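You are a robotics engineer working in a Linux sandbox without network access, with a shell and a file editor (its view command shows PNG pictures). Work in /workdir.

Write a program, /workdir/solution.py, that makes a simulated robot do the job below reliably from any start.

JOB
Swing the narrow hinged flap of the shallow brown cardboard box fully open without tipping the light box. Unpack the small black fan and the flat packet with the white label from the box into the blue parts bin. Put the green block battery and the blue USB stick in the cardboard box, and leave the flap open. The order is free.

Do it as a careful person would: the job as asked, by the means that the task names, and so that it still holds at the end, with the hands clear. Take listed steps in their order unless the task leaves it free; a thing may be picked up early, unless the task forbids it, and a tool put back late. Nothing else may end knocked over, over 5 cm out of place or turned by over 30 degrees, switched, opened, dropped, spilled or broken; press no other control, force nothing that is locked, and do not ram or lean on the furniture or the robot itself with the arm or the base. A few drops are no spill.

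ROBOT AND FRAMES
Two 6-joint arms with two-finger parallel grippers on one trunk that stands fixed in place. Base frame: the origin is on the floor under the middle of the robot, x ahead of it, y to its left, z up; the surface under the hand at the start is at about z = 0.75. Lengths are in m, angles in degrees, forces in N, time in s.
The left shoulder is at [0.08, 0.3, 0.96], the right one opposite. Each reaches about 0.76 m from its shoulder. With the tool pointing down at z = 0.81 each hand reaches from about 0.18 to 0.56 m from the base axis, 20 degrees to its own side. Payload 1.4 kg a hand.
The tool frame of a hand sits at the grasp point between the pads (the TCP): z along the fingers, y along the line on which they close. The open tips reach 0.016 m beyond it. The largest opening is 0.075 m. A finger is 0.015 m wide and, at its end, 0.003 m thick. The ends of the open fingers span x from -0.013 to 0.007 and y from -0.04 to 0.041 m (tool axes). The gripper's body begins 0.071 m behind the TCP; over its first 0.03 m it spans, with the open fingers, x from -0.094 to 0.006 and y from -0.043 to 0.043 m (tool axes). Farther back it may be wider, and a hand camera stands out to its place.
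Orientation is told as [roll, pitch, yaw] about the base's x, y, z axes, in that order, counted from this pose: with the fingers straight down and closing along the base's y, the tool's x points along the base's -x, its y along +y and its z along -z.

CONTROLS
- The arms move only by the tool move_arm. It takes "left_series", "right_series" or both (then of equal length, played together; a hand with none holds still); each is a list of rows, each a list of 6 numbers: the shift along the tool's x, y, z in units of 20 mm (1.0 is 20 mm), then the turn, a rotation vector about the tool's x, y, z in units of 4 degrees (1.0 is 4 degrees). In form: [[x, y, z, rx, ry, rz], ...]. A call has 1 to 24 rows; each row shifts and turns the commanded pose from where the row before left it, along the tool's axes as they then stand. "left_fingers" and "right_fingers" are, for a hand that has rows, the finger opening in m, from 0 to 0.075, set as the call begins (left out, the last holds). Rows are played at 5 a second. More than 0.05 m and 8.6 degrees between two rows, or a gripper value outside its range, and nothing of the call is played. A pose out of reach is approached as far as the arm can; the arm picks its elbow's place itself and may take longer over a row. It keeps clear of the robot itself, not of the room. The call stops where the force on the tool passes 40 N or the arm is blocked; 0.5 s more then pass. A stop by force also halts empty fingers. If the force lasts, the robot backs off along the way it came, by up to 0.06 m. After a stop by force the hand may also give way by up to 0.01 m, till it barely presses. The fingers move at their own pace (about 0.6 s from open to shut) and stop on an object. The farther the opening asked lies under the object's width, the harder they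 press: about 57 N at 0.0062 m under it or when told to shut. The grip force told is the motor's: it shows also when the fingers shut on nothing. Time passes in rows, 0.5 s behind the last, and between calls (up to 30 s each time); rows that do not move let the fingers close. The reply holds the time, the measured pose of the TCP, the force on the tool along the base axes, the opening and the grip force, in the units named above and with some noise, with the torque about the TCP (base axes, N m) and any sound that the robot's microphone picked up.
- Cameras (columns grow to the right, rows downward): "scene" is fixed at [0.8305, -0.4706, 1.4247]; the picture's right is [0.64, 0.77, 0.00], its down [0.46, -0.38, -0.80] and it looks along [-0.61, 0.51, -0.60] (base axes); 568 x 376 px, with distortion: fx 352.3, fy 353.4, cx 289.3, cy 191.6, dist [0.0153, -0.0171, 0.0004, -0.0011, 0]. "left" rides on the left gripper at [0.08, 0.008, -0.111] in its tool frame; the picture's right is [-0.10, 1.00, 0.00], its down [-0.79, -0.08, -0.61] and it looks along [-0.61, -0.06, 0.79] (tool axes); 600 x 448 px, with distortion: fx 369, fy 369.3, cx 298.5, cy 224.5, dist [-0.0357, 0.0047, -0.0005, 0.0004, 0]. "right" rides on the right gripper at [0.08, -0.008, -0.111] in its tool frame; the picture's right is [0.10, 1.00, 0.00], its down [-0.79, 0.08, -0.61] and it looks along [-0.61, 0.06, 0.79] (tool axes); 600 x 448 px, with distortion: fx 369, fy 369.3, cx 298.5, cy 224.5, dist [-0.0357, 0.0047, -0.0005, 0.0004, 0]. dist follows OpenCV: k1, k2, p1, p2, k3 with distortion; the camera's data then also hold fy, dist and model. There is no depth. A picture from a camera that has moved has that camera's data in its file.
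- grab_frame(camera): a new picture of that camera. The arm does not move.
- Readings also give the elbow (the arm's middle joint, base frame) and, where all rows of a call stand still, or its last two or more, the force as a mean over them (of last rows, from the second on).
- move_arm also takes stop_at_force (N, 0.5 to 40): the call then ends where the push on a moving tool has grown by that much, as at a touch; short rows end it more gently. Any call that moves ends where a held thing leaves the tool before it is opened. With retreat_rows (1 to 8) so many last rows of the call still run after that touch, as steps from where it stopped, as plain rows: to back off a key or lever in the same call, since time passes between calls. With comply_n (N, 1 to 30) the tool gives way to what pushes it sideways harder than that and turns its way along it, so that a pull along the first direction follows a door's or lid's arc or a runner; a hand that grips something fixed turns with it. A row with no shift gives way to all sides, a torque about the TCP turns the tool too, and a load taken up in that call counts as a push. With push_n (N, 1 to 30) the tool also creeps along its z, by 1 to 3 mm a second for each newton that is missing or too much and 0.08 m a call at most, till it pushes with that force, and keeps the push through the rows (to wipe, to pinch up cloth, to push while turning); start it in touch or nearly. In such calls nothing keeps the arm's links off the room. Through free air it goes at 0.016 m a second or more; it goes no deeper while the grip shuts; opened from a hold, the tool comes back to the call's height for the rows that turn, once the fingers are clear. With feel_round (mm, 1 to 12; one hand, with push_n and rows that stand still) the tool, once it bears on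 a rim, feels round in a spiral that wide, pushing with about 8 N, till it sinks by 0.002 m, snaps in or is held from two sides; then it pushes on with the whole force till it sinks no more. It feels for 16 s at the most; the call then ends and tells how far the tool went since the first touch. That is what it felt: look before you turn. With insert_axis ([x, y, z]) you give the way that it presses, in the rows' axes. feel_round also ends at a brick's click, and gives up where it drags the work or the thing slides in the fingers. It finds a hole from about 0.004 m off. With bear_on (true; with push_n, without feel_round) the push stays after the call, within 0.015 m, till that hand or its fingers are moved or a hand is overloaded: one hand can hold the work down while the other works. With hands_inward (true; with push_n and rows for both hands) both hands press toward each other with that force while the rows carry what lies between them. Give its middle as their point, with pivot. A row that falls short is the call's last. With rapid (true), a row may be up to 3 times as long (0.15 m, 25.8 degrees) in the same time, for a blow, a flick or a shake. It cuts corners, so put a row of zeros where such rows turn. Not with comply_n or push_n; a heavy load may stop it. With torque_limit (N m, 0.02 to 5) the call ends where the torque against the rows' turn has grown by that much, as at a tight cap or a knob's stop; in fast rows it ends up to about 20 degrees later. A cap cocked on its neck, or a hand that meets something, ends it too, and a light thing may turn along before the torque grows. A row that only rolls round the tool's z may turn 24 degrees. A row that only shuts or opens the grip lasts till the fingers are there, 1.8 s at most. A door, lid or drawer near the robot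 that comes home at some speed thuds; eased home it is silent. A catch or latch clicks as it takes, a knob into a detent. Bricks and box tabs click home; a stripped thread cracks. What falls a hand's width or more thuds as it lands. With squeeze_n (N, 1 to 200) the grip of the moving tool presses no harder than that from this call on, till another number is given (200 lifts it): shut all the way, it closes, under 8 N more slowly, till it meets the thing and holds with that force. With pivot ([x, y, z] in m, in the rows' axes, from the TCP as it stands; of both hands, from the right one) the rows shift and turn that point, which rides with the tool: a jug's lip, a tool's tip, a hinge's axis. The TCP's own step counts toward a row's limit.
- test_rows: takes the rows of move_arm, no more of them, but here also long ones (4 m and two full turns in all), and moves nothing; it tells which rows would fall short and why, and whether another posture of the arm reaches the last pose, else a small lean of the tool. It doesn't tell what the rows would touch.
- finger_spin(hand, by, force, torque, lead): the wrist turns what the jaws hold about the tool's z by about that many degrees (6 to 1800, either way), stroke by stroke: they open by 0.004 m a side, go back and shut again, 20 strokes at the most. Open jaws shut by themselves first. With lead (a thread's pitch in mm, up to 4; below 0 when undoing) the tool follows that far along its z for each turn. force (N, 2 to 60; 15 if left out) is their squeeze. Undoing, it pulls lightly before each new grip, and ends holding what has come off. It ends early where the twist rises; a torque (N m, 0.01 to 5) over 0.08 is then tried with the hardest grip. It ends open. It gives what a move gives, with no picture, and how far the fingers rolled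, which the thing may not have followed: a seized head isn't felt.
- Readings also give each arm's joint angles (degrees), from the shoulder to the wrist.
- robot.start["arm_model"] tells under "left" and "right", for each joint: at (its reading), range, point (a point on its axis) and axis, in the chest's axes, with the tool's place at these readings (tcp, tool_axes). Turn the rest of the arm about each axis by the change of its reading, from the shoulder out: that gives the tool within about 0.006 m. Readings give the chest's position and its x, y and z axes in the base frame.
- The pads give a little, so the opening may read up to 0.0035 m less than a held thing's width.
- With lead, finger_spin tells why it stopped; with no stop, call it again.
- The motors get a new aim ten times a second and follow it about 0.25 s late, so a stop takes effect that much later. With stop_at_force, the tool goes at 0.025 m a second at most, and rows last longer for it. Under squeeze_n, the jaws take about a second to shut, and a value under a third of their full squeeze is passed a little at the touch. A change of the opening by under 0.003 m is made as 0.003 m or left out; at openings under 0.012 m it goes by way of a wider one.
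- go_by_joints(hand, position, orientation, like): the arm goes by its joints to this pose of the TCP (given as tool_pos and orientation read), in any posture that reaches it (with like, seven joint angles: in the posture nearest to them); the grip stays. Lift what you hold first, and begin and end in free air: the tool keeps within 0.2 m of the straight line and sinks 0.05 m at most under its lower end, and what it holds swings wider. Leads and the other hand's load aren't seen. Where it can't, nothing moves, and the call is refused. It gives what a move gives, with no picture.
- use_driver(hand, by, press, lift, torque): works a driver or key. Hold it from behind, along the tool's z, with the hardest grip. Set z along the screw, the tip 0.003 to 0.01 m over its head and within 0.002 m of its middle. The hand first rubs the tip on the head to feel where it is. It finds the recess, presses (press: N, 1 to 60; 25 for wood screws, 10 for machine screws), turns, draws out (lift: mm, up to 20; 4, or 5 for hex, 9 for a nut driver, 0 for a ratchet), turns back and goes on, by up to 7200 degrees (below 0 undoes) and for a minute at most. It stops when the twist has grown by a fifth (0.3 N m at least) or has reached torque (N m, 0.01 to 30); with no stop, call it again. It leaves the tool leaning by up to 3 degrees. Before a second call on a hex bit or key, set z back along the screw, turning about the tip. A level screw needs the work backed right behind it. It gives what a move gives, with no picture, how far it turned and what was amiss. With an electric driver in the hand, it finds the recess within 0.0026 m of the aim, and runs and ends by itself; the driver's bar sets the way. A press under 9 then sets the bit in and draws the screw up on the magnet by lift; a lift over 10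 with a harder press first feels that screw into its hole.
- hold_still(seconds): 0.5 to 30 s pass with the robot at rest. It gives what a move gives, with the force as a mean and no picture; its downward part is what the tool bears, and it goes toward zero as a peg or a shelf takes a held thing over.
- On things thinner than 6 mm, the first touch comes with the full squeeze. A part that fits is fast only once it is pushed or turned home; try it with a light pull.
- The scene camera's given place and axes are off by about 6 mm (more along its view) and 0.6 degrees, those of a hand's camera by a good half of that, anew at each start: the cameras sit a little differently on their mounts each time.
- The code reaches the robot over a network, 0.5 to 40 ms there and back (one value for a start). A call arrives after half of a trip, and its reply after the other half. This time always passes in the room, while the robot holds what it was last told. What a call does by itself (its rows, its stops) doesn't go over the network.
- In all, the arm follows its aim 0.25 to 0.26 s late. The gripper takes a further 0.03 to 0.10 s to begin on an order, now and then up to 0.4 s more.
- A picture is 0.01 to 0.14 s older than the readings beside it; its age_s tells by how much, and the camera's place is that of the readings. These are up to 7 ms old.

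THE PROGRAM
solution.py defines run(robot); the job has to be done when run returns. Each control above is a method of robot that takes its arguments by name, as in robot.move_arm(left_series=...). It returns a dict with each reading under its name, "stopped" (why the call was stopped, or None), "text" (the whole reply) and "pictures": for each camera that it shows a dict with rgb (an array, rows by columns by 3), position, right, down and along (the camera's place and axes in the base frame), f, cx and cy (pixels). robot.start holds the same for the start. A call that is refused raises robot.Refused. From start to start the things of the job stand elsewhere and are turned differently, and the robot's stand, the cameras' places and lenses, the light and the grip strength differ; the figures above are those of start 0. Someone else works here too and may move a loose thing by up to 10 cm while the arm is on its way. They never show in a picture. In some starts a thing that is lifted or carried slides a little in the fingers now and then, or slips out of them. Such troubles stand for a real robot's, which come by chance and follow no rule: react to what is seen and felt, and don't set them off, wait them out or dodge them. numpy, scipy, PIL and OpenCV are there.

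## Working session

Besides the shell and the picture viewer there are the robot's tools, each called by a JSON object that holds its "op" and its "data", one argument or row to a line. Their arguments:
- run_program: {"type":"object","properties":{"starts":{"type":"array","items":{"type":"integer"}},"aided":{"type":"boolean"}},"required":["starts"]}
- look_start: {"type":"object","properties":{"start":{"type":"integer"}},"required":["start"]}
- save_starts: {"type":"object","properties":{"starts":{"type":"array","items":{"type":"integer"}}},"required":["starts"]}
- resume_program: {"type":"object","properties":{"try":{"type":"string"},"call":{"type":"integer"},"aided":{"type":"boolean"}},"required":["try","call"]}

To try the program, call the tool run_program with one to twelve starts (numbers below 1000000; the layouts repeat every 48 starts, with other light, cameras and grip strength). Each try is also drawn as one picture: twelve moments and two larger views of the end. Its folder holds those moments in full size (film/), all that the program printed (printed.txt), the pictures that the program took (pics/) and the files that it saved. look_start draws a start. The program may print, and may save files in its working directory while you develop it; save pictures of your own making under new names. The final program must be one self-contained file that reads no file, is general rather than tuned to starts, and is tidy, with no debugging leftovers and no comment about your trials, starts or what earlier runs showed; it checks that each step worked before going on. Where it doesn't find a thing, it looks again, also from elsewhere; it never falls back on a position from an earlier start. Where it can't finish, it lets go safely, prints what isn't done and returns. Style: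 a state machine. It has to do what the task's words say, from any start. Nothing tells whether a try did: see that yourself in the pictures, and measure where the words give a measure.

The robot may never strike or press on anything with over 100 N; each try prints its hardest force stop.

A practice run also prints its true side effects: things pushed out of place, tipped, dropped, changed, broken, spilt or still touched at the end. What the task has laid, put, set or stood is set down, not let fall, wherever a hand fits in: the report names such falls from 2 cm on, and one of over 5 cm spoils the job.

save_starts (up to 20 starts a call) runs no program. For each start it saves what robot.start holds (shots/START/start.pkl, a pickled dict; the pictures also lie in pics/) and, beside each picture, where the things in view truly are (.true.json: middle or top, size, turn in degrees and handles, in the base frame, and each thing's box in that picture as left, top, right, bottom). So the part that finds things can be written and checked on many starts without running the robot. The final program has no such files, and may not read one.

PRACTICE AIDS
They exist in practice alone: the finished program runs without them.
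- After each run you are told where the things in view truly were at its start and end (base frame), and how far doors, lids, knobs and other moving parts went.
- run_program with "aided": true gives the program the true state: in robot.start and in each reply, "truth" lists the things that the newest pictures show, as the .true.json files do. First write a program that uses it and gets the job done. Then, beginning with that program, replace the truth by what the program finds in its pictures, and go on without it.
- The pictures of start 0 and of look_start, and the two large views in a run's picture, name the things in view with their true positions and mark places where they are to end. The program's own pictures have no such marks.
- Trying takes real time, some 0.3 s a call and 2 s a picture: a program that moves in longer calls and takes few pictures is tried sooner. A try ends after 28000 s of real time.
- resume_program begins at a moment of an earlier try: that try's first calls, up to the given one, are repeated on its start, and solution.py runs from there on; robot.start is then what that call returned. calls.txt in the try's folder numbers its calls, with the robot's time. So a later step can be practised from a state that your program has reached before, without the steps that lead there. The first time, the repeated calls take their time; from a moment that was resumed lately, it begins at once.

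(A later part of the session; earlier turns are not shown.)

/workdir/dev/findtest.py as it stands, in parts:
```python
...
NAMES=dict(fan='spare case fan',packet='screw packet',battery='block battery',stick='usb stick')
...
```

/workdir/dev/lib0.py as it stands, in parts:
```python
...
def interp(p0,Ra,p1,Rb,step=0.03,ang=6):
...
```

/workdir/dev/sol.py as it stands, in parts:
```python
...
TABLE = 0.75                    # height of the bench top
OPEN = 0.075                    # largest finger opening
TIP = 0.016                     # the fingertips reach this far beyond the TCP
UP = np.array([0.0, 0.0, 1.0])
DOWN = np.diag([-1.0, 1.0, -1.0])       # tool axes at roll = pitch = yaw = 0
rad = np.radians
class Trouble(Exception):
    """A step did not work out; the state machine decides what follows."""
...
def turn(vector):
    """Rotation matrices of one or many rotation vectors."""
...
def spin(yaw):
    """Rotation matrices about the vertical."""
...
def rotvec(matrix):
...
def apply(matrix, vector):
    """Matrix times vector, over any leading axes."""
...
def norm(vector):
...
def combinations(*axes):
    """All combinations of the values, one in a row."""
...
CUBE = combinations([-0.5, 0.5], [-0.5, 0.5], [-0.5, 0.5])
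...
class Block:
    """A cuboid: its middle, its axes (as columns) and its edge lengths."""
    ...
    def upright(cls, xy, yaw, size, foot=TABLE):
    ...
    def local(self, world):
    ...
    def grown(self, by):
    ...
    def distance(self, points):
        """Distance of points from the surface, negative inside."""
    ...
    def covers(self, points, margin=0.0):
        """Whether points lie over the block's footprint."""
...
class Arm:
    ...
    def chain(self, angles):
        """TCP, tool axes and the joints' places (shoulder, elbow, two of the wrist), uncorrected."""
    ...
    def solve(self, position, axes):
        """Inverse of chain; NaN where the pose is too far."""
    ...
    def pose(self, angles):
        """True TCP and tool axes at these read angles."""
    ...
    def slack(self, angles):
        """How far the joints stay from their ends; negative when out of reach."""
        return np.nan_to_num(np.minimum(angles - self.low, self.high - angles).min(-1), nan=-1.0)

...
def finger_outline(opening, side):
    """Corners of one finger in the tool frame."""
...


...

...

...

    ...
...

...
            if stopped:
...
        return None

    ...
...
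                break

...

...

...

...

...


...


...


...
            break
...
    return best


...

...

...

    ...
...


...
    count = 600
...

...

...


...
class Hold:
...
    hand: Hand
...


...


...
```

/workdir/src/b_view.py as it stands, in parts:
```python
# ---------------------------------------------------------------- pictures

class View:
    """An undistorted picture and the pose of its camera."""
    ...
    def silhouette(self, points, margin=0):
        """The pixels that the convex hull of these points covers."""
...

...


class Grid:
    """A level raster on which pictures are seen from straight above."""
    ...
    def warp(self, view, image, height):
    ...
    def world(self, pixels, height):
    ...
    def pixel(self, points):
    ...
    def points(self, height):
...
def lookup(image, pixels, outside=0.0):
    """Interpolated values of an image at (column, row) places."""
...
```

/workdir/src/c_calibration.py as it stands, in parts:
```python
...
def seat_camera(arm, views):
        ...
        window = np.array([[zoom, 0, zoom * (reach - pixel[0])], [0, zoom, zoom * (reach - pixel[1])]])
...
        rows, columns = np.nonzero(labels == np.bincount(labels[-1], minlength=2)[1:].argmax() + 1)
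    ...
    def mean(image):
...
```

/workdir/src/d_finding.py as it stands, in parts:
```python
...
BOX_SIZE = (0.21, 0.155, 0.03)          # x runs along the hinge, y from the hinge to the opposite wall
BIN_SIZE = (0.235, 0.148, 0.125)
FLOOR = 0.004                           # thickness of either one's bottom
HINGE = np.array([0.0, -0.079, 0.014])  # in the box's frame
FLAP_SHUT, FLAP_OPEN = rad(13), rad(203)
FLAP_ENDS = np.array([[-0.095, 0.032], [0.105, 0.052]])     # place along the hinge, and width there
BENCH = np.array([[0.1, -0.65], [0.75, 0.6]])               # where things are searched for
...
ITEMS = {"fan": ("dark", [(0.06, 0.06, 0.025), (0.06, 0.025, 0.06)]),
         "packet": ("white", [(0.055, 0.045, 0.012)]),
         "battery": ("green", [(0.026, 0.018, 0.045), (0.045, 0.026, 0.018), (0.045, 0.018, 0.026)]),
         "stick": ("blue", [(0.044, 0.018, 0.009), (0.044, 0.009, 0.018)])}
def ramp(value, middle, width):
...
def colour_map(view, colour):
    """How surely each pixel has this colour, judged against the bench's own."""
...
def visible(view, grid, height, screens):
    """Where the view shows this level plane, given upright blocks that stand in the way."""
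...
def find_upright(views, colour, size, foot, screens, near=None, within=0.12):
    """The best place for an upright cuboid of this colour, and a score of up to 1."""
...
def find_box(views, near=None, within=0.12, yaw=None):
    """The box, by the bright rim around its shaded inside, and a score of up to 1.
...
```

```bash
cd /workdir && export OMP_NUM_THREADS=1
cat > src/e_hands.py <<'E'
# ---------------------------------------------------------------- the hands

ROBOT = [Block(np.array([0.05, 0.0, 0.825]), np.eye(3), np.array([0.22, 0.86, 0.05])),      # the shoulder beam
         Block(np.array([0.06, 0.3, 0.92]), np.eye(3), np.array([0.1, 0.1, 0.16])),
         Block(np.array([0.06, -0.3, 0.92]), np.eye(3), np.array([0.1, 0.1, 0.16]))]
LAG = rad(np.array([0.18, 0.55, 0.35, 0.18, 0.22, 0.22]))       # friction holds a moving joint this far back


def gripper_spheres(opening):
    """Points on the gripper in the tool frame, each with a radius."""
    rise, across, outer, side = combinations(np.linspace(0, 1, 8), [0, 0.33, 0.67, 1], [0, 1], [-1, 1]).T
    fingers = np.c_[0.006 - across * (0.012 + 0.088 * rise), side * (opening / 2 + outer * (0.003 + 0.022 * rise)),
                    TIP - 0.07 * rise, 0 * rise][(outer == 1) | (across % 1 == 0)]
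    plate = combinations([-0.084, -0.044, -0.004], [-0.036, 0, 0.036], [-0.078], [0.012])
    camera = combinations([0.075, 0.095], [-0.018, 0, 0.018], [-0.11, -0.13], [0.006])
    body = [[-0.044, 0, -0.11, 0.032], [-0.044, 0, -0.14, 0.032], [-0.08, 0, -0.105, 0.022],
            [0.01, 0, -0.12, 0.012], [0.04, 0, -0.12, 0.012]]
    return np.vstack([fingers, plate, camera, body])


def surface_points(block):
    return block.world(combinations(*[np.linspace(-0.5, 0.5, 4)] * 2, [-0.5, 0.5]) * block.size)


class Hand(Arm):
    """One arm with its gripper. All angles are as the motors read them."""

    def __init__(self, robot, name):
        super().__init__(name, robot.start["arm_model"][name], np.array(robot.start["chest position"]))
        self.robot = robot
        self.way = np.zeros(6)          # the sense in which each joint moved last
        self.held = None                # the held item's block, in the tool frame
        position, axes = self.read(robot.start)
        view = View(robot.start["pictures"][name], name)
        self.mount = self.told_mount = axes.T @ (view.position - position), axes.T @ view.axes

    def read(self, reply):
        position = np.array(reply[f"{self.name}_tool_pos"])
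        axes = Rotation.from_euler("xyz", reply[f"{self.name}_orientation"], degrees=True).as_matrix() @ DOWN
        self.now = self.solve(position, axes)
        self.width = reply[f"{self.name}_grip_width"]
        return position, axes

    def picture(self):
        view = View(self.robot.grab_frame(camera=self.name)["pictures"][self.name], self.name, opening=self.width)
        axes = view.axes @ self.told_mount[1].T
        view.angles = self.solve(view.position - axes @ self.told_mount[0], axes)
        view.position, view.axes = self.camera(view.angles)
        view.hide_gripper(*self.pose(view.angles), self.held)
        return view

    def play(self, path, **options):
        """Send one call through these angles, leading each joint by its lag; tells why it ended early, if so."""
        commands = [self.now + LAG * self.way]
        for before, angles in zip([self.now, *path], path):
            self.way = np.where(np.abs(angles - before) > rad(0.04), np.sign(angles - before), self.way)
            commands.append(angles + LAG * self.way)
        positions, axes, _ = self.chain(np.array(commands))
        back = axes[:-1].transpose(0, 2, 1)
        rows = np.c_[apply(back, np.diff(positions, axis=0)) / 0.02, rotvec(back @ axes[1:]) / rad(4)]
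        reply = self.robot.move_arm(**{f"{self.name}_series": rows.tolist()}, **options)
        self.read(reply)
        return reply["stopped"] or next((key for key in reply if "out of reach" in key), None)

    def follow(self, path, step=0.04, **options):
        """Move along angles, easing in and out, with rows of at most this length (one, or one a waypoint)."""
        path = np.vstack([self.now, path])
        at = np.linspace(0, len(path) - 1, 6 * len(path) - 5)
        path = np.array([np.interp(at, np.arange(len(path)), joint) for joint in path.T]).T
        positions, axes, _ = self.chain(path)
        step = np.repeat(step, 6) if np.ndim(step) else step
        turned = norm(rotvec(axes[:-1].transpose(0, 2, 1) @ axes[1:]))
        effort = np.r_[0, np.cumsum(np.maximum(norm(np.diff(positions, axis=0)) / step,
                                               turned / np.minimum(rad(6.5), 8 * step)) + 1e-9)]
        calls = int(effort[-1] // 17) + 1
        share = np.linspace(0, 1, int(1.3 * effort[-1] / calls) + 2)[1:]
        share -= 0.3 * np.sin(2 * np.pi * share) / (2 * np.pi)
        for call in range(calls):
            marks = effort[-1] * (call + np.r_[share, 1]) / calls
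            stopped = self.play(np.array([np.interp(marks, effort, joint) for joint in path.T]).T, **options)
            if stopped:
                return stopped
        return None

    def miss(self, angles):
        return norm(self.pose(angles)[0] - self.pose(self.now)[0])

    def settle(self, angles, within=0.0012):
        """Make up for what friction has left of the way to these angles."""
        for _ in range(4):
            if not within < self.miss(angles) < 0.02 or self.play([angles, angles]):
                break

    def fingers(self, opening, **options):
        self.play([self.now] * 2, **{f"{self.name}_fingers": float(opening)}, **options)

    def spheres(self, angles, opening, held=None):
        """Middles and radii of spheres that stand for the arm, for each row of angles."""
        position, axes, joints = self.chain(angles + self.zero)
        tool = gripper_spheres(opening)
        if held is not None:
            tool = np.vstack([tool, np.pad(surface_points(held), [(0, 0), (0, 1)])])
        elbow, pitch, wrist = joints[:, 1], joints[:, 2], joints[:, 3]
        link = (wrist - pitch) / self.lengths[3]
        motor = wrist + 0.04 * np.cross(np.cross(UP, wrist - self.base) / norm((wrist - self.base)[:, None, :2]), -link)
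        arm = np.stack([motor, wrist, (wrist + pitch) / 2, *np.linspace(pitch, elbow, 6)], 1)
        middles = np.concatenate([position[:, None] + tool[:, :3] @ axes.transpose(0, 2, 1), arm], 1)
        return middles + self.shift, np.r_[tool[:, 3], [0.04] * arm.shape[1]]

    def gaps(self, angles, blocks, opening, held=None, floor=-np.inf):
        """For each row of angles, the least distance from the blocks, the robot's body and a level floor."""
        middles, radii = self.spheres(angles, opening, held)
        gap = middles[..., 2] - floor
        for block in blocks + ROBOT:
            if (block.distance(middles[:, ::8]) < 0.16).any():
                gap = np.minimum(gap, block.distance(middles))
        if any((block.distance(middles[:, ::8]) < 0.06).any() for block in ROBOT):
            as_read = self.spheres(angles - self.zero, opening)[0] - self.shift       # the robot guards by these
            own = np.min([block.distance(as_read[:, :100]) for block in ROBOT], 0)
            gap[:, :100] = np.minimum(gap[:, :100], own - 0.003)
        return np.minimum((gap - radii).min(-1), 0.06)

    def blocks(self):
        """This arm as an obstacle to the other."""
        position, axes, joints = self.chain(self.now + self.zero)
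        blocks = [Block(position + axes @ [0, 0, -0.09], axes, np.array([0.21, 0.13, 0.22]))]
        for start, end in zip(joints, joints[1:]):
            along, across = (end - start) / norm(end - start), spin(self.now[0])[:, 1]
            blocks.append(Block((start + end) / 2, np.c_[along, across, np.cross(along, across)],
                                np.array([norm(end - start) + 0.08, 0.09, 0.12])))
        return blocks

    def leaning(self, positions, axes):
        """Angles for these poses, each leaned away from the shoulder as little as its reach needs."""
        across = np.cross(positions - self.base, UP)
        leans = turn((across / norm(across)[..., None])[..., None, :] * rad(np.arange(0, 41, 4))[:, None])
        options = self.angles(positions[..., None, :], leans @ axes[..., None, :, :])
        first = (self.slack(options) > rad(3)).argmax(-1)
        return np.take_along_axis(options, first[..., None, None], -2)[..., 0, :]


E
python - <<'E'
s=open('src/b_view.py').read()
old=s[s.index("    def hide_gripper"):s.index("class Grid")]
new='''    def hide_gripper(self, position, axes, held):
        plate = Block(np.array([-0.044, 0, -0.077]), np.eye(3), np.array([0.1, self.opening + 0.05, 0.026]))
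        parts = [finger_outline(self.opening, -1), finger_outline(self.opening, 1), plate.corners()]
        for part in parts + ([held.grown(0.004).corners()] if held else []):
            self.usable &= ~self.silhouette(position + part @ axes.T, 10)


'''
s=s.replace(old,new)
open('src/b_view.py','w').write(s)
s=open('src/c_calibration.py').read()
s=s.replace("red = np.max([cv2.warpAffine(view.rgb[..., 0], window, (2 * zoom * reach,) * 2) for view in views], 0)","light = np.max([cv2.warpAffine(view.rgb[..., 0], window, (2 * zoom * reach,) * 2) for view in views], 0)")
s=s.replace("labels, _ = ndimage.label(red < (np.percentile(red, 3) + np.percentile(red, 70)) / 2)","labels, _ = ndimage.label(light < (np.percentile(light, 3) + np.percentile(light, 70)) / 2)")
open('src/c_calibration.py','w').write(s)
E
cat > src/f_bench.py <<'E'
# ---------------------------------------------------------------- what stands on the bench

GOALS = {"fan": "bin", "packet": "bin", "battery": "box", "stick": "box"}
WALLS = {"box": (0.007, 0.0075), "bin": (0.011, 0.007)}         # thickness at the ends and at the sides
SURE = {"box": 0.3, "bin": 0.35, "fan": 0.5, "packet": 0.5, "battery": 0.5, "stick": 0.45}      # least scores


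def padded(name, block):
    """An item with what sticks out of its coloured body: the plug, at either end, or the terminals."""
    extra = {"stick": 0.014, "battery": 0.003}.get(name, 0.0)
    return block.grown(extra * (block.size == block.size.max()))


class Bench:
    """Where the things are, as last seen."""

    def __init__(self):
        self.things = {}
        self.flap = FLAP_SHUT
        self.backdrop = []
        self.grid = Grid(*BENCH, 0.003)
        self.bare = np.zeros(self.grid.size[::-1], np.float32)      # 1 bare wood, -1 cluttered, 0 not seen

    def mark_backdrop(self):
        """Keep-out space behind the flap, which the upright computer and its leads take."""
        computer = self.things["box"].part([-0.0675, -0.271, 0.154], [0.405, 0.104, 0.34], spin(rad(17)))
        self.backdrop = [computer, computer.part([0.22, 0, -0.065], [0.04, 0.1, 0.21])]

    def walls(self, name):
        block, (end, side) = self.things[name], WALLS[name]
        length, width, height = block.size
        return ([block.part([sign * (length - end) / 2, 0, 0], [end, width, height]) for sign in (-1, 1)]
                + [block.part([0, sign * (width - side) / 2, 0], [length, side, height]) for sign in (-1, 1)])

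    def flap_block(self):
        axes, width = turn([self.flap, 0, 0]), FLAP_ENDS[:, 1].max()
        return self.things["box"].part(HINGE + axes[:, 1] * width / 2, [BOX_SIZE[0], width, 0.003], axes)

    def obstacles(self, *but):
        blocks = list(self.backdrop)
        for name, block in self.things.items():
            if name not in but:
                blocks += self.walls(name) if name in WALLS else [padded(name, block)]
        if "box" in self.things and not {"box", "flap"} & set(but):
            blocks.append(self.flap_block())
        return blocks

    def container(self, point):
        """The name of the container that stands under a point, or None."""
        return next((name for name in WALLS if name in self.things and self.things[name].covers(point)), None)

    def floor(self, point):
        return TABLE + FLOOR * bool(self.container(point))

    def stowed(self, name):
        """Whether an item lies wholly in its container."""
        item, container = self.things.get(name), self.things.get(GOALS[name])
        return bool(item and container and container.covers(item.corners(), 0.002).all())

    def screens(self, name):
        """What may hide a thing in a picture."""
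        blocks = self.obstacles(name, *[other for other in ITEMS if name in WALLS])
        return blocks + ROBOT

    def search(self, name, views, last):
        """The best fit of a thing in the views, near its last place or anywhere, and its score."""
        if name == "box":
            return find_box(views, last and last.centre, yaw=last and last.yaw)
        screens, near = self.screens(name), last and last.centre
        if name == "bin":
            return find_upright(views, "blue", BIN_SIZE, TABLE, screens, near)
        colour, sizes = ITEMS[name]
        foot = self.floor(near) if last else TABLE
        fits = [find_upright(views, colour, size, foot, screens, near) for size in sizes]
        block, score = max(fits, key=lambda fit: fit[1] + 0.1 * (fit is fits[0]))
        if self.floor(block.centre) != foot:
            return find_upright(views, colour, block.size, self.floor(block.centre), screens, block.centre, 0.005)
        return block, score

    def locate(self, name, views, anywhere=False, doubt=0.0):
        """Update a thing's place from the views, and tell whether it was seen."""
        last = self.things.get(name)
        block, score = self.search(name, views, last)
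        if score < SURE[name] - doubt and last and anywhere:
            block, score = self.search(name, views, None)
        if score >= SURE[name] - doubt:
            self.things[name] = block
        return score >= SURE[name] - doubt

    def note_clutter(self, view):
        seen = visible(view, self.grid, TABLE, [block.grown(0.006) for block in self.obstacles() + ROBOT])
        seen &= norm(self.grid.points(TABLE) - view.position) < 1.5 * (view.position[2] - TABLE)
        self.bare[seen] = 2 * self.grid.warp(view, colour_map(view, "wood"), TABLE)[seen] - 1

    def room(self, points, unseen_counts):
        """Level distance of points from clutter."""
        free = ndimage.median_filter(self.bare, 3) > (0.2 if unseen_counts else -0.2)
        return lookup(ndimage.distance_transform_edt(free) * self.grid.step, self.grid.pixel(points))


E
cat > src/g_planning.py <<'E'
# ---------------------------------------------------------------- planning

OVER_CLUTTER = TABLE + 0.06     # the hands travel above this
RISES = np.array([0.0, 0.012, 0.025, 0.04, 0.06, 0.085, 0.11])      # steps from a hold up to its hover pose
DEEP_RISES = np.array([0.0, 0.012, 0.025, 0.04, 0.07, 0.11, 0.15])
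LOW = 3                         # the step at which the hand takes its last look


def crowding(gap):
    """The cost of coming this near to something."""
    return np.where(gap > 0.002, 0.5 * (np.maximum(0.015 - gap, 0) / 0.004) ** 2, np.inf)


def strain(hand, paths):
    """The cost of joints near their ends, for each path."""
    slack = hand.slack(paths).min(-1)
    return np.where(slack > rad(1.5), (np.maximum(rad(5) - slack, 0) / rad(3)) ** 2, np.inf)


def cheapest(costs, rest, bound=np.inf, batch=40):
    """The index and sum of the least cost, where the dearly computed rest is only added as long as it can matter."""
    order, best = np.argsort(costs), (None, bound)
    for start in range(0, min(len(order), 30 * batch), batch):
        chosen = order[start:start + batch]
        chosen = chosen[costs[chosen] < best[1] - 0.1]
        if not len(chosen):
            break
        totals = costs[chosen] + rest(chosen)
        if totals.min() < best[1]:
            best = chosen[totals.argmin()], totals.min()
    return best


def path_gaps(hand, paths, *others, **more):
    return hand.gaps(paths.reshape(-1, 6), *others, **more).reshape(paths.shape[:-1])


def plan_route(hand, goal, blocks, random):
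    """Angles along a free way to the goal, and the gap at each."""
    def trace(bends, count):
        share = np.linspace(0, 1, count)[:, None]
        waves = np.sin(np.pi * share * np.arange(1, bends.shape[-2] + 1))
        return hand.now + share * (goal - hand.now) + waves @ bends

    def gaps(paths):
        return path_gaps(hand, paths, blocks, hand.width, hand.held, OVER_CLUTTER)

    def acceptable(path):
        gap = gaps(path)
        return gap.min() >= min(0.02, gap[0] - 0.003, gap[-1] - 0.003) and hand.slack(path[1:]).min() > 0

    bends, spread = np.zeros((3, 6)), np.outer([1, 0.5, 0.3], rad([10, 14, 14, 14, 8, 14]))
    if not acceptable(trace(bends, 40)):
        for _ in range(14):
            tries = bends + spread * random.normal(size=(48, 3, 6)) * (np.arange(48) > 0)[:, None, None]
            paths = trace(tries, 18)
            trouble = (np.maximum(0.04 - gaps(paths), 0) / 0.01) ** 2 + 300 * np.maximum(rad(2) - hand.slack(paths), 0)
            costs = (norm(np.diff(paths, axis=1)) * (1 + trouble[:, 1:] + trouble[:, :-1])).sum(1) + trouble.max(1)
            elite = tries[np.argsort(costs)[:7]]
            bends, spread = elite.mean(0), 0.45 * spread + 0.55 * elite.std(0)
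    path = trace(bends, 40)
    gap = gaps(path)
    if gap.min() < min(0.005, gap[0] - 0.005, gap[-1] - 0.005) or hand.slack(path[3:]).min() < -rad(1):
        raise Trouble(f"no free way for the {hand.name} hand")
    return path[1:], gap[1:]


def plan_view(hand, target, distance, blocks, random, unlike=()):
    """Angles from which the camera sees a point well, above the fingers; if asked, far from earlier ones."""
    count = 600
    heading = np.arctan2(*(target - hand.base)[1::-1])
    lean = np.c_[random.normal(0, rad(16), (count, 2)), np.zeros(count)]
    axes = turn(lean) @ spin(heading + random.uniform(-2.1, 2.1, count)) @ DOWN
    sight = axes @ (hand.mount[1] @ [0, -0.29, 0.96])
    eyes = target - sight * distance * random.uniform(0.9, 1.15, (count, 1))
    angles = hand.angles(eyes - axes @ hand.mount[0], axes)
    costs = strain(hand, angles[:, None]) + 0.3 * norm(np.nan_to_num(angles - hand.now))
    costs += (np.arccos(-sight[:, 2]) / rad(28 if len(unlike) else 16)) ** 2
    for earlier in unlike:
        costs += 2 * np.exp(-norm(np.nan_to_num(angles - earlier) / rad([20, 30, 40, 30, 22, 60])) ** 2 / 2)

    def rest(chosen):
        ray = np.linspace(eyes[chosen], target, 14, axis=1)[:, :-2]
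        hidden = np.any([(block.distance(ray) < 0.012).any(1) for block in blocks + ROBOT], 0)
        return 6 * hidden + crowding(hand.gaps(angles[chosen], blocks, hand.width, hand.held, OVER_CLUTTER) - 0.025)

    index, _ = cheapest(costs, rest)
    return None if index is None else angles[index]


@dataclass
class Hold:
    """A pose at which a hand takes or leaves an item, with the way up from it."""
    hand: Hand
    path: np.ndarray
    opening: float
    item: Block             # the item where it rests
    held: Block             # the item in the tool frame
    cost: float


def ways_up(hand, positions, axes, deep):
    """Paths from these poses up to hover poses: straight up, and outside the bin then back along the fingers."""
    rises = (DEEP_RISES if deep else RISES)[:, None]
    back = 0 if deep else np.maximum(rises - 0.025, 0)
    paths = hand.leaning(positions[:, None] + (rises - back) * UP - back * axes[:, None, :, 2], axes[:, None])
    paths[:, 0] = hand.angles(positions, axes)
    return paths


def plan_grasps(hand, bench, name, others):
    """For each side and lean of the fingers, the best hold on an item; cheapest first."""
    item, blocks = bench.things[name], bench.obstacles(name) + others
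    bulk, holds = padded(name, item), []
    for quarter, pitch in itertools.product(range(4), rad([0, -10, 10, -20, 20, -30, 30])):
        length, width = item.size[[quarter % 2, 1 - quarter % 2]]
        if bulk.size[1 - quarter % 2] > 0.062:
            continue
        level = spin(item.yaw + quarter * np.pi / 2)
        side, shift = combinations(rad([0, -4, 4, -8, 8, -13, 13]), [0, -0.2, 0.2]).T
        axes = level @ turn(np.outer(side, [1, 0, 0])) @ turn([0, pitch, 0]) @ DOWN
        for spare, cost in ((0.026, 0.0), (0.013, 1.5)):
            opening = min(OPEN, width + spare)
            lowest = item.foot + 0.0015 + opening / 2 * np.abs(np.sin(side)) + 0.006 * abs(np.sin(pitch))
            depth = np.minimum(item.foot + item.size[2] - lowest, 0.02)
            middle = item.centre + np.outer(shift * length, level[:, 0]) + np.outer(item.size[2] - depth, UP) / 2
            positions = middle + axes[..., 2] * (depth / 2 / -axes[:, 2, 2] - TIP)[:, None] + 0.001 * axes[..., 0]
            paths = ways_up(hand, positions, axes, bench.container(item.centre) == "bin")
            costs = cost + strain(hand, paths) + (pitch / rad(16)) ** 2 + (side / rad(7)) ** 2 + 30 * shift ** 2
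            costs += np.where(depth > 0.004, 0.02 / np.maximum(depth, 0.004), np.inf) + 0.5 * (width > length)
            tips = positions[:, None] + combinations([0], [-opening / 2, opening / 2], [TIP]) @ axes.transpose(0, 2, 1)
            costs += 3 * ramp(bench.room(tips, False).min(1), 0.009, -0.008) * (item.foot < TABLE + FLOOR / 2)
            index, total = cheapest(costs, lambda chosen: crowding(
                path_gaps(hand, paths[chosen], blocks, opening).min(1)), batch=7)
            if index is not None:
                offset = axes[index].T @ (item.centre - positions[index])
                held = Block(offset * [1, 0, 1], (level @ turn([0, pitch, 0]) @ DOWN).T @ item.axes, bulk.size)
                holds.append(Hold(hand, paths[index], opening, item, held, total))
            if total < cost + 4 or opening == OPEN and width + 0.013 > OPEN - 0.004:
                break
    return sorted(holds, key=lambda hold: hold.cost)


def spots(bench, name, goal, receiver):
    """Places and turns for an item in a container, or on free bench within the receiver's reach; and their costs."""
    others = [padded(other, block) for other, block in bench.things.items() if other != name]
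    if goal:
        container = bench.things[goal]
        places = container.world(combinations(np.linspace(-0.075, 0.075, 11), [-0.03, -0.015, 0, 0.015, 0.03], [0]))
        yaws = container.yaw + rad(np.arange(0, 360, 15 if goal == "bin" else 30))
        costs = (container.local(places)[:, 1] / 0.05) ** 2
        if goal == "bin" and not any(bench.stowed(other) for other in GOALS if other != name and GOALS[other] == goal):
            costs += 3 * ramp(np.abs(container.local(places)[:, 0]), 0.035, -0.04)      # leave room for the next
        others = [block for block in others if block.size[0] < 0.1]
    else:
        places = Grid([0.22, -0.3], [0.58, 0.3], 0.02).points(TABLE).reshape(-1, 3)
        room = np.min([bench.room(places, True)] + [block.distance(places) for block in others], 0)
        costs = np.where(room > 0.045, (np.maximum(0.085 - room, 0) / 0.02) ** 2, np.inf)
        costs += (np.maximum(norm((places - receiver.base)[:, :2]) - 0.45, 0) / 0.035) ** 2
        costs += (np.maximum(0.15 - bench.things["bin"].distance(places), 0) / 0.04) ** 2
        best = np.argsort(costs)[:50]
        places, costs, yaws = places[best], costs[best], rad(np.arange(0, 360, 30))
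    for block in others:
        costs = costs + (np.maximum(0.05 - block.distance(np.c_[places[:, :2], 0 * costs + TABLE]), 0) / 0.02) ** 2
    place, yaw = combinations(np.arange(len(places)), yaws).T
    return places[place.astype(int), :2], yaw, costs[place.astype(int)]


def plan_release(hand, bench, name, held, goal, other, bound=np.inf):
    """The best hold at which to set down an item held like this, in a container or for the other hand."""
    blocks = bench.obstacles(name) + other.blocks()
    places, yaws, costs = spots(bench, name, goal, other)
    tilts = rad([0, 4] if held.size[2] > held.size[1] else [0, 5, 10])
    places, yaws = np.tile(places, (len(tilts), 1)), np.tile(yaws, len(tilts))
    tilt, costs = np.repeat(tilts, len(costs)), np.tile(costs, len(tilts))
    across = np.cross(np.c_[places - hand.base[:2], 0 * tilt], UP)
    rests = turn(across * (tilt / norm(across))[:, None]) @ spin(yaws)
    axes = rests @ held.axes.T
    floor = TABLE + FLOOR * bool(goal)
    middles = np.c_[places, floor + np.abs(rests[:, 2]) @ held.size / 2]
    positions = middles - axes @ held.centre
    opening = min(OPEN, np.abs(held.axes[1]) @ held.size + 0.011)
    tips = positions[:, None] + combinations([-0.006, 0.006], [-opening / 2, opening / 2], [TIP]) @ axes.transpose(0, 2, 1)
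    positions[:, 2] += np.maximum(floor + 0.001 - tips[..., 2].min(1), 0)
    costs = costs + (tilt / rad(6)) ** 2 + strain(hand, hand.angles(positions, axes)[:, None])

    def rest(chosen):
        paths = ways_up(hand, positions[chosen], axes[chosen], goal == "bin")
        total = strain(hand, paths)
        good = np.isfinite(total)
        if good.any():
            total[good] += crowding(path_gaps(hand, paths[good], blocks, opening, held).min(1))
        return total

    inside = np.ones(len(costs), bool)
    if goal:
        corners = middles[:, None] + (CUBE * held.size) @ rests.transpose(0, 2, 1)
        inside = bench.things[goal].covers(corners, -0.013).all(1)
        if goal == "bin":           # the fingers' broad ends have to fit in as well
            broad = combinations([-0.094, 0.006], [-opening / 2 - 0.025, opening / 2 + 0.025], [-0.054])
            inside &= bench.things[goal].covers(positions[:, None] + broad @ axes.transpose(0, 2, 1), -0.008).all(1)
    index, total = cheapest(np.where(inside, costs, np.inf), rest, bound)
    if index is None:
        return None
    path = ways_up(hand, positions[[index]], axes[[index]], goal == "bin")[0]
    body = bench.things[name].size
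    return Hold(hand, path, opening, Block.upright(places[index], yaws[index], body, floor), held, total)


def plan_transfer(hand, bench, name, goal, other):
    """The cheapest pair of holds that takes an item to a container, or into the other hand's reach."""
    best, bound = None, np.inf
    for grasp in plan_grasps(hand, bench, name, other.blocks())[:10]:
        if grasp.cost < bound - 0.3:
            release = plan_release(hand, bench, name, grasp.held, goal, other, bound - grasp.cost)
            if release:
                best, bound = grasp, grasp.cost + release.cost
    return best, bound


def flap_stroke(along, lean):
    """Places of the shut fingers' tips in the box's frame, and their lean toward its middle, that swing the flap."""
    width = np.interp(along, *FLAP_ENDS.T)
    radius = width - 0.011
    dip = [(width + 0.045, 0.085), (width + 0.025, 0.04), (width + 0.012, 0.005), (width + 0.008, -0.013),
           (radius, -0.013), (radius, 0.0)]
    swing = np.linspace(rad(20), FLAP_OPEN, 12)
    arc = np.c_[np.cos(swing), np.sin(swing)] * radius + np.outer(ramp(swing, rad(160), rad(60)), [0, 0.003])
    away = arc[-1] + [[0, 0.02], [0.01, 0.06], [0.03, 0.11]]
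    section = np.vstack([dip, arc, away])
    leans = np.r_[[lean] * len(dip), np.interp(swing, rad([100, 190]), [lean, rad(15)]), [rad(15)] * len(away)]
    return HINGE + np.c_[np.full(len(section), along), section], leans


def plan_flap(hand, bench, others):
    """Angles that slip the fingertips under the flap's edge and swing it over; and their cost."""
    box, blocks = bench.things["box"], bench.obstacles("flap") + others
    options = combinations(np.arange(-0.08, 0.071, 0.01), rad([45, 38]), rad([0, -12, 12, -24, 24]), [0, np.pi])
    paths = []
    for along, lean, pitch, half_turn in options:
        tips, leans = flap_stroke(along, lean)
        axes = box.axes @ turn(np.outer(-leans, [1, 0, 0])) @ turn([0, pitch, 0]) @ spin(half_turn) @ DOWN
        positions = box.world(tips) - TIP * axes[..., 2]
        path = hand.angles(positions, axes)
        path[[0, -2, -1]] = hand.leaning(positions[[0, -2, -1]], axes[[0, -2, -1]])
        paths.append(path)
    paths, (along, lean, pitch, _) = np.array(paths), options.T
    costs = strain(hand, paths) + ((along - 0.05) / 0.08) ** 2 + (pitch / rad(16)) ** 2 + 2 * (lean < rad(40))
    index, total = cheapest(costs, lambda chosen: crowding(
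        path_gaps(hand, paths[chosen][:, np.r_[:6, 9:21:3, 17]], blocks, 0.0).min(1)), batch=12)
    return (None if index is None else paths[index]), total


E
dev/build.sh; cat > dev/plantest.py <<'E'
import sys,types
sys.path.insert(0,'/workdir/dev')
from findtest import *
def setup(s,seed=None):
    st,T=start(s);robot=types.SimpleNamespace(start=st)
    H={h:Hand(robot,h) for h in('left','right')}
    if seed is not None:
        r=np.random.default_rng(seed)
        for h in H.values(): h.zero=r.normal(size=6)*rad([1,0.7,0.7,1.5,1.5,3])
    B=Bench();t=T['open mailer box'];box=B.things['box']=Block.upright(t['centre'],rad(t['yaw']+90),BOX_SIZE);B.mark_backdrop()
    t=T['blue parts bin'];B.things['bin']=Block.upright(t['centre'],rad(t['yaw']+90),BIN_SIZE)
    for k in ITEMS:
        t=T[NAMES[k]];B.things[k]=Block.upright(t['centre'],rad(t['yaw']),ITEMS[k][1][0],t['foot_top_z'][0])
    P=B.grid.points(TABLE);L=box.local(P);L=L@spin(rad(-2))
    bare=(L[...,0]>-0.21)
    for c,sz,yw in(((0.075,0.206),(0.135,0.032),100),((0.07,0.42),(0.204,0.034),94),((0.2,0.3),(0.2,0.6),0)):
        bare&=~Block.upright(c,rad(yw),(*sz,1)).covers(L)
    B.bare=np.float32(2*bare-1)
    return st,H,B
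def rest(h): return h.angles(h.base*[1,1,0]+spin(rad(25 if h.name=='left' else 3))@[0.25,0,0.96],spin(rad(25 if h.name=='left' else 3))@DOWN)
def desc(hold):
    p,R=hold.hand.pose(hold.path[0]);return 'c%.1f lean%.0f roll%.0f'%(hold.cost,np.degrees(np.arccos(-R[2,2])),np.degrees(hold.path[0][5]))
if __name__=='__main__':
  for s in map(int,sys.argv[1:]):
    st,H,B=setup(s,s);rnd=np.random.default_rng(0);o=[];t0=time.time()
    for h in H.values():
        try:
            g0=h.gaps(h.now[None],B.obstacles(),OPEN)[0];p,g=plan_route(h,rest(h),B.obstacles(),rnd);o.append('%s %.0f>%.0f'%(h.name[0],g0*1000,g.min()*1000))
        except Trouble as e: o.append(str(e))
        h.now=rest(h)
    R,L=H['right'],H['left']
    p,c=plan_flap(R,B,L.blocks());o.append('flap %.1f x%.2f'%(c,B.things['box'].local(R.pose(p[4])[0])[0] if p is not None else 9));B.flap=FLAP_OPEN
    print(s,' '.join(o),'%.1fs'%(time.time()-t0))
    for k in GOALS:
        o=[];t0=time.time()
        for leg in range(2):
            opts=[(plan_transfer(a,B,k,GOALS[k],b),a,b,GOALS[k]) for a,b in((R,L),(L,R))]
            o.append('direct %.1f %.1f'%(opts[0][0][1],opts[1][0][1]))
            if min(x[0][1] for x in opts)>12 and leg==0:
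                rel=[(plan_transfer(a,B,k,None,b),a,b,None) for a,b in((R,L),(L,R))];opts+=[((x[0][0],x[0][1]+8),*x[1:]) for x in rel]
            (g,c),a,b,goal=min(opts,key=lambda x:x[0][1])
            if g is None: o.append('FAIL');break
            r=plan_release(a,B,k,g.held,goal,b);B.things[k]=r.item
            o.append('%s[%s]->%s[%s] %s;'%(a.name[0],desc(g),goal,desc(r),(B.things[goal].local(r.item.centre)[:2] if goal else r.item.centre[:2]).round(2)))
            if goal: break
        print('   ',k,' '.join(o),'%.1fs'%(time.time()-t0),flush=True)
E
python dev/plantest.py 0 3 11 > /tmp/a.txt 2>&1 & python dev/plantest.py 6 2 23 > /tmp/b.txt 2>&1; wait; cat /tmp/a.txt /tmp/b.txt
```

```text
0 l 32>34 r 18>18 flap 1.1 x0.05 0.3s
    fan direct 7.2 inf r[c1.6 lean10 roll-76]->bin[c5.6 lean10 roll14] [ 0.03 -0.03]; 1.7s
    packet direct 8.4 23.3 r[c3.0 lean10 roll101]->bin[c5.4 lean13 roll106] [-0.06  0.  ]; 4.9s
    battery direct 1.2 2.1 r[c1.2 lean0 roll28]->box[c0.0 lean0 roll16] [0. 0.]; 3.3s
    stick direct 6.4 7.4 r[c6.0 lean20 roll1]->box[c0.4 lean20 roll-72] [-0.06 -0.  ]; 1.7s
3 l 60>60 r -20>-16 flap 2.3 x0.05 2.8s
    fan direct 12.8 inf r[c9.3 lean16 roll-84]->bin[c3.5 lean10 roll-37] [-0.06  0.  ]; 3.3s
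    packet direct 10.0 inf r[c3.0 lean10 roll-69]->bin[c7.0 lean18 roll57] [0.03 0.02]; 2.6s
    battery direct 1.0 inf r[c1.0 lean0 roll-26]->box[c0.0 lean0 roll9] [0. 0.]; 2.2s
    stick direct 2.9 inf r[c2.7 lean0 roll-17]->box[c0.2 lean0 roll90] [ 0.06 -0.  ]; 0.9s
11 l -5>-3 r 40>0 flap inf x9.00 0.3s
    fan direct inf inf r[c5.3 lean16 roll-71]->None[c6.6 lean10 roll34] [ 0.46 -0.02]; direct inf 4.9 l[c2.6 lean4 roll-34]->bin[c2.3 lean0 roll18] [-0.06 -0.  ]; 3.2s
    packet direct inf inf r[c9.2 lean30 roll23]->None[c6.1 lean30 roll70] [0.46 0.  ]; direct inf 6.1 l[c2.5 lean10 roll-5]->bin[c3.6 lean10 roll108] [0.03 0.03]; 5.1s
    battery direct 5.9 5.4 l[c5.0 lean30 roll4]->box[c0.4 lean30 roll23] [-0.06  0.03]; 1.7s
    stick direct 5.5 inf r[c5.2 lean20 roll-9]->box[c0.2 lean20 roll-10] [-0.03 -0.02]; 1.0s
6 l 60>60 r -9>-2 flap 1.1 x0.05 0.4s
    fan direct 3.3 inf r[c1.0 lean0 roll-78]->bin[c2.3 lean0 roll-16] [-0.06  0.  ]; 1.5s
    packet direct 6.3 inf r[c3.6 lean0 roll-66]->bin[c2.7 lean5 roll75] [0.03 0.03]; 2.4s
    battery direct 1.0 inf r[c1.0 lean0 roll33]->box[c0.0 lean0 roll36] [0. 0.]; 1.7s
    stick direct 3.0 inf r[c2.7 lean0 roll59]->box[c0.3 lean0 roll-66] [-0.06  0.  ]; 1.0s
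/workdir/dev/sol.py:1082: RuntimeWarning: invalid value encountered in multiply
  costs = costs + (np.maximum(0.05 - block.distance(np.c_[places[:, :2], 0 * costs + TABLE]), 0) / 0.02) ** 2
2 l 24>25 r 50>51 flap 8.3 x-0.08 0.3s
    fan direct inf inf r[c2.7 lean8 roll-78]->None[c6.6 lean0 roll-52] [ 0.46 -0.04]; direct inf 5.1 l[c2.9 lean8 roll41]->bin[c2.3 lean0 roll-12] [-0.06  0.  ]; 2.3s
    packet direct inf inf r[c6.8 lean20 roll15]->None[c4.3 lean20 roll-14] [0.46 0.1 ]; direct inf 9.5 l[c6.9 lean11 roll-90]->bin[c2.6 lean10 roll-102] [ 0.05 -0.02]; 4.9s
    battery direct 1.4 inf r[c1.4 lean10 roll27]->box[c0.0 lean10 roll-16] [-0.06 -0.  ]; 1.0s
    stick direct 8.1 inf r[c8.1 lean30 roll3]->box[c0.0 lean30 roll-18] [ 0.02 -0.  ]; 0.6s
23 l 60>59 r -3>3 flap 1.1 x0.05 0.4s
    fan direct 3.3 inf r[c1.0 lean0 roll-80]->bin[c2.3 lean0 roll0] [-0.06  0.  ]; 1.4s
    packet direct 8.9 inf r[c3.0 lean10 roll-72]->bin[c5.9 lean14 roll-92] [ 0.03 -0.03]; 2.5s
    battery direct 1.5 inf r[c1.5 lean0 roll-91]->box[c0.0 lean0 roll34] [0. 0.]; 2.6s
    stick direct 5.2 inf r[c4.9 lean10 roll-28]->box[c0.3 lean10 roll-78] [-0.06  0.  ]; 1.0s
```

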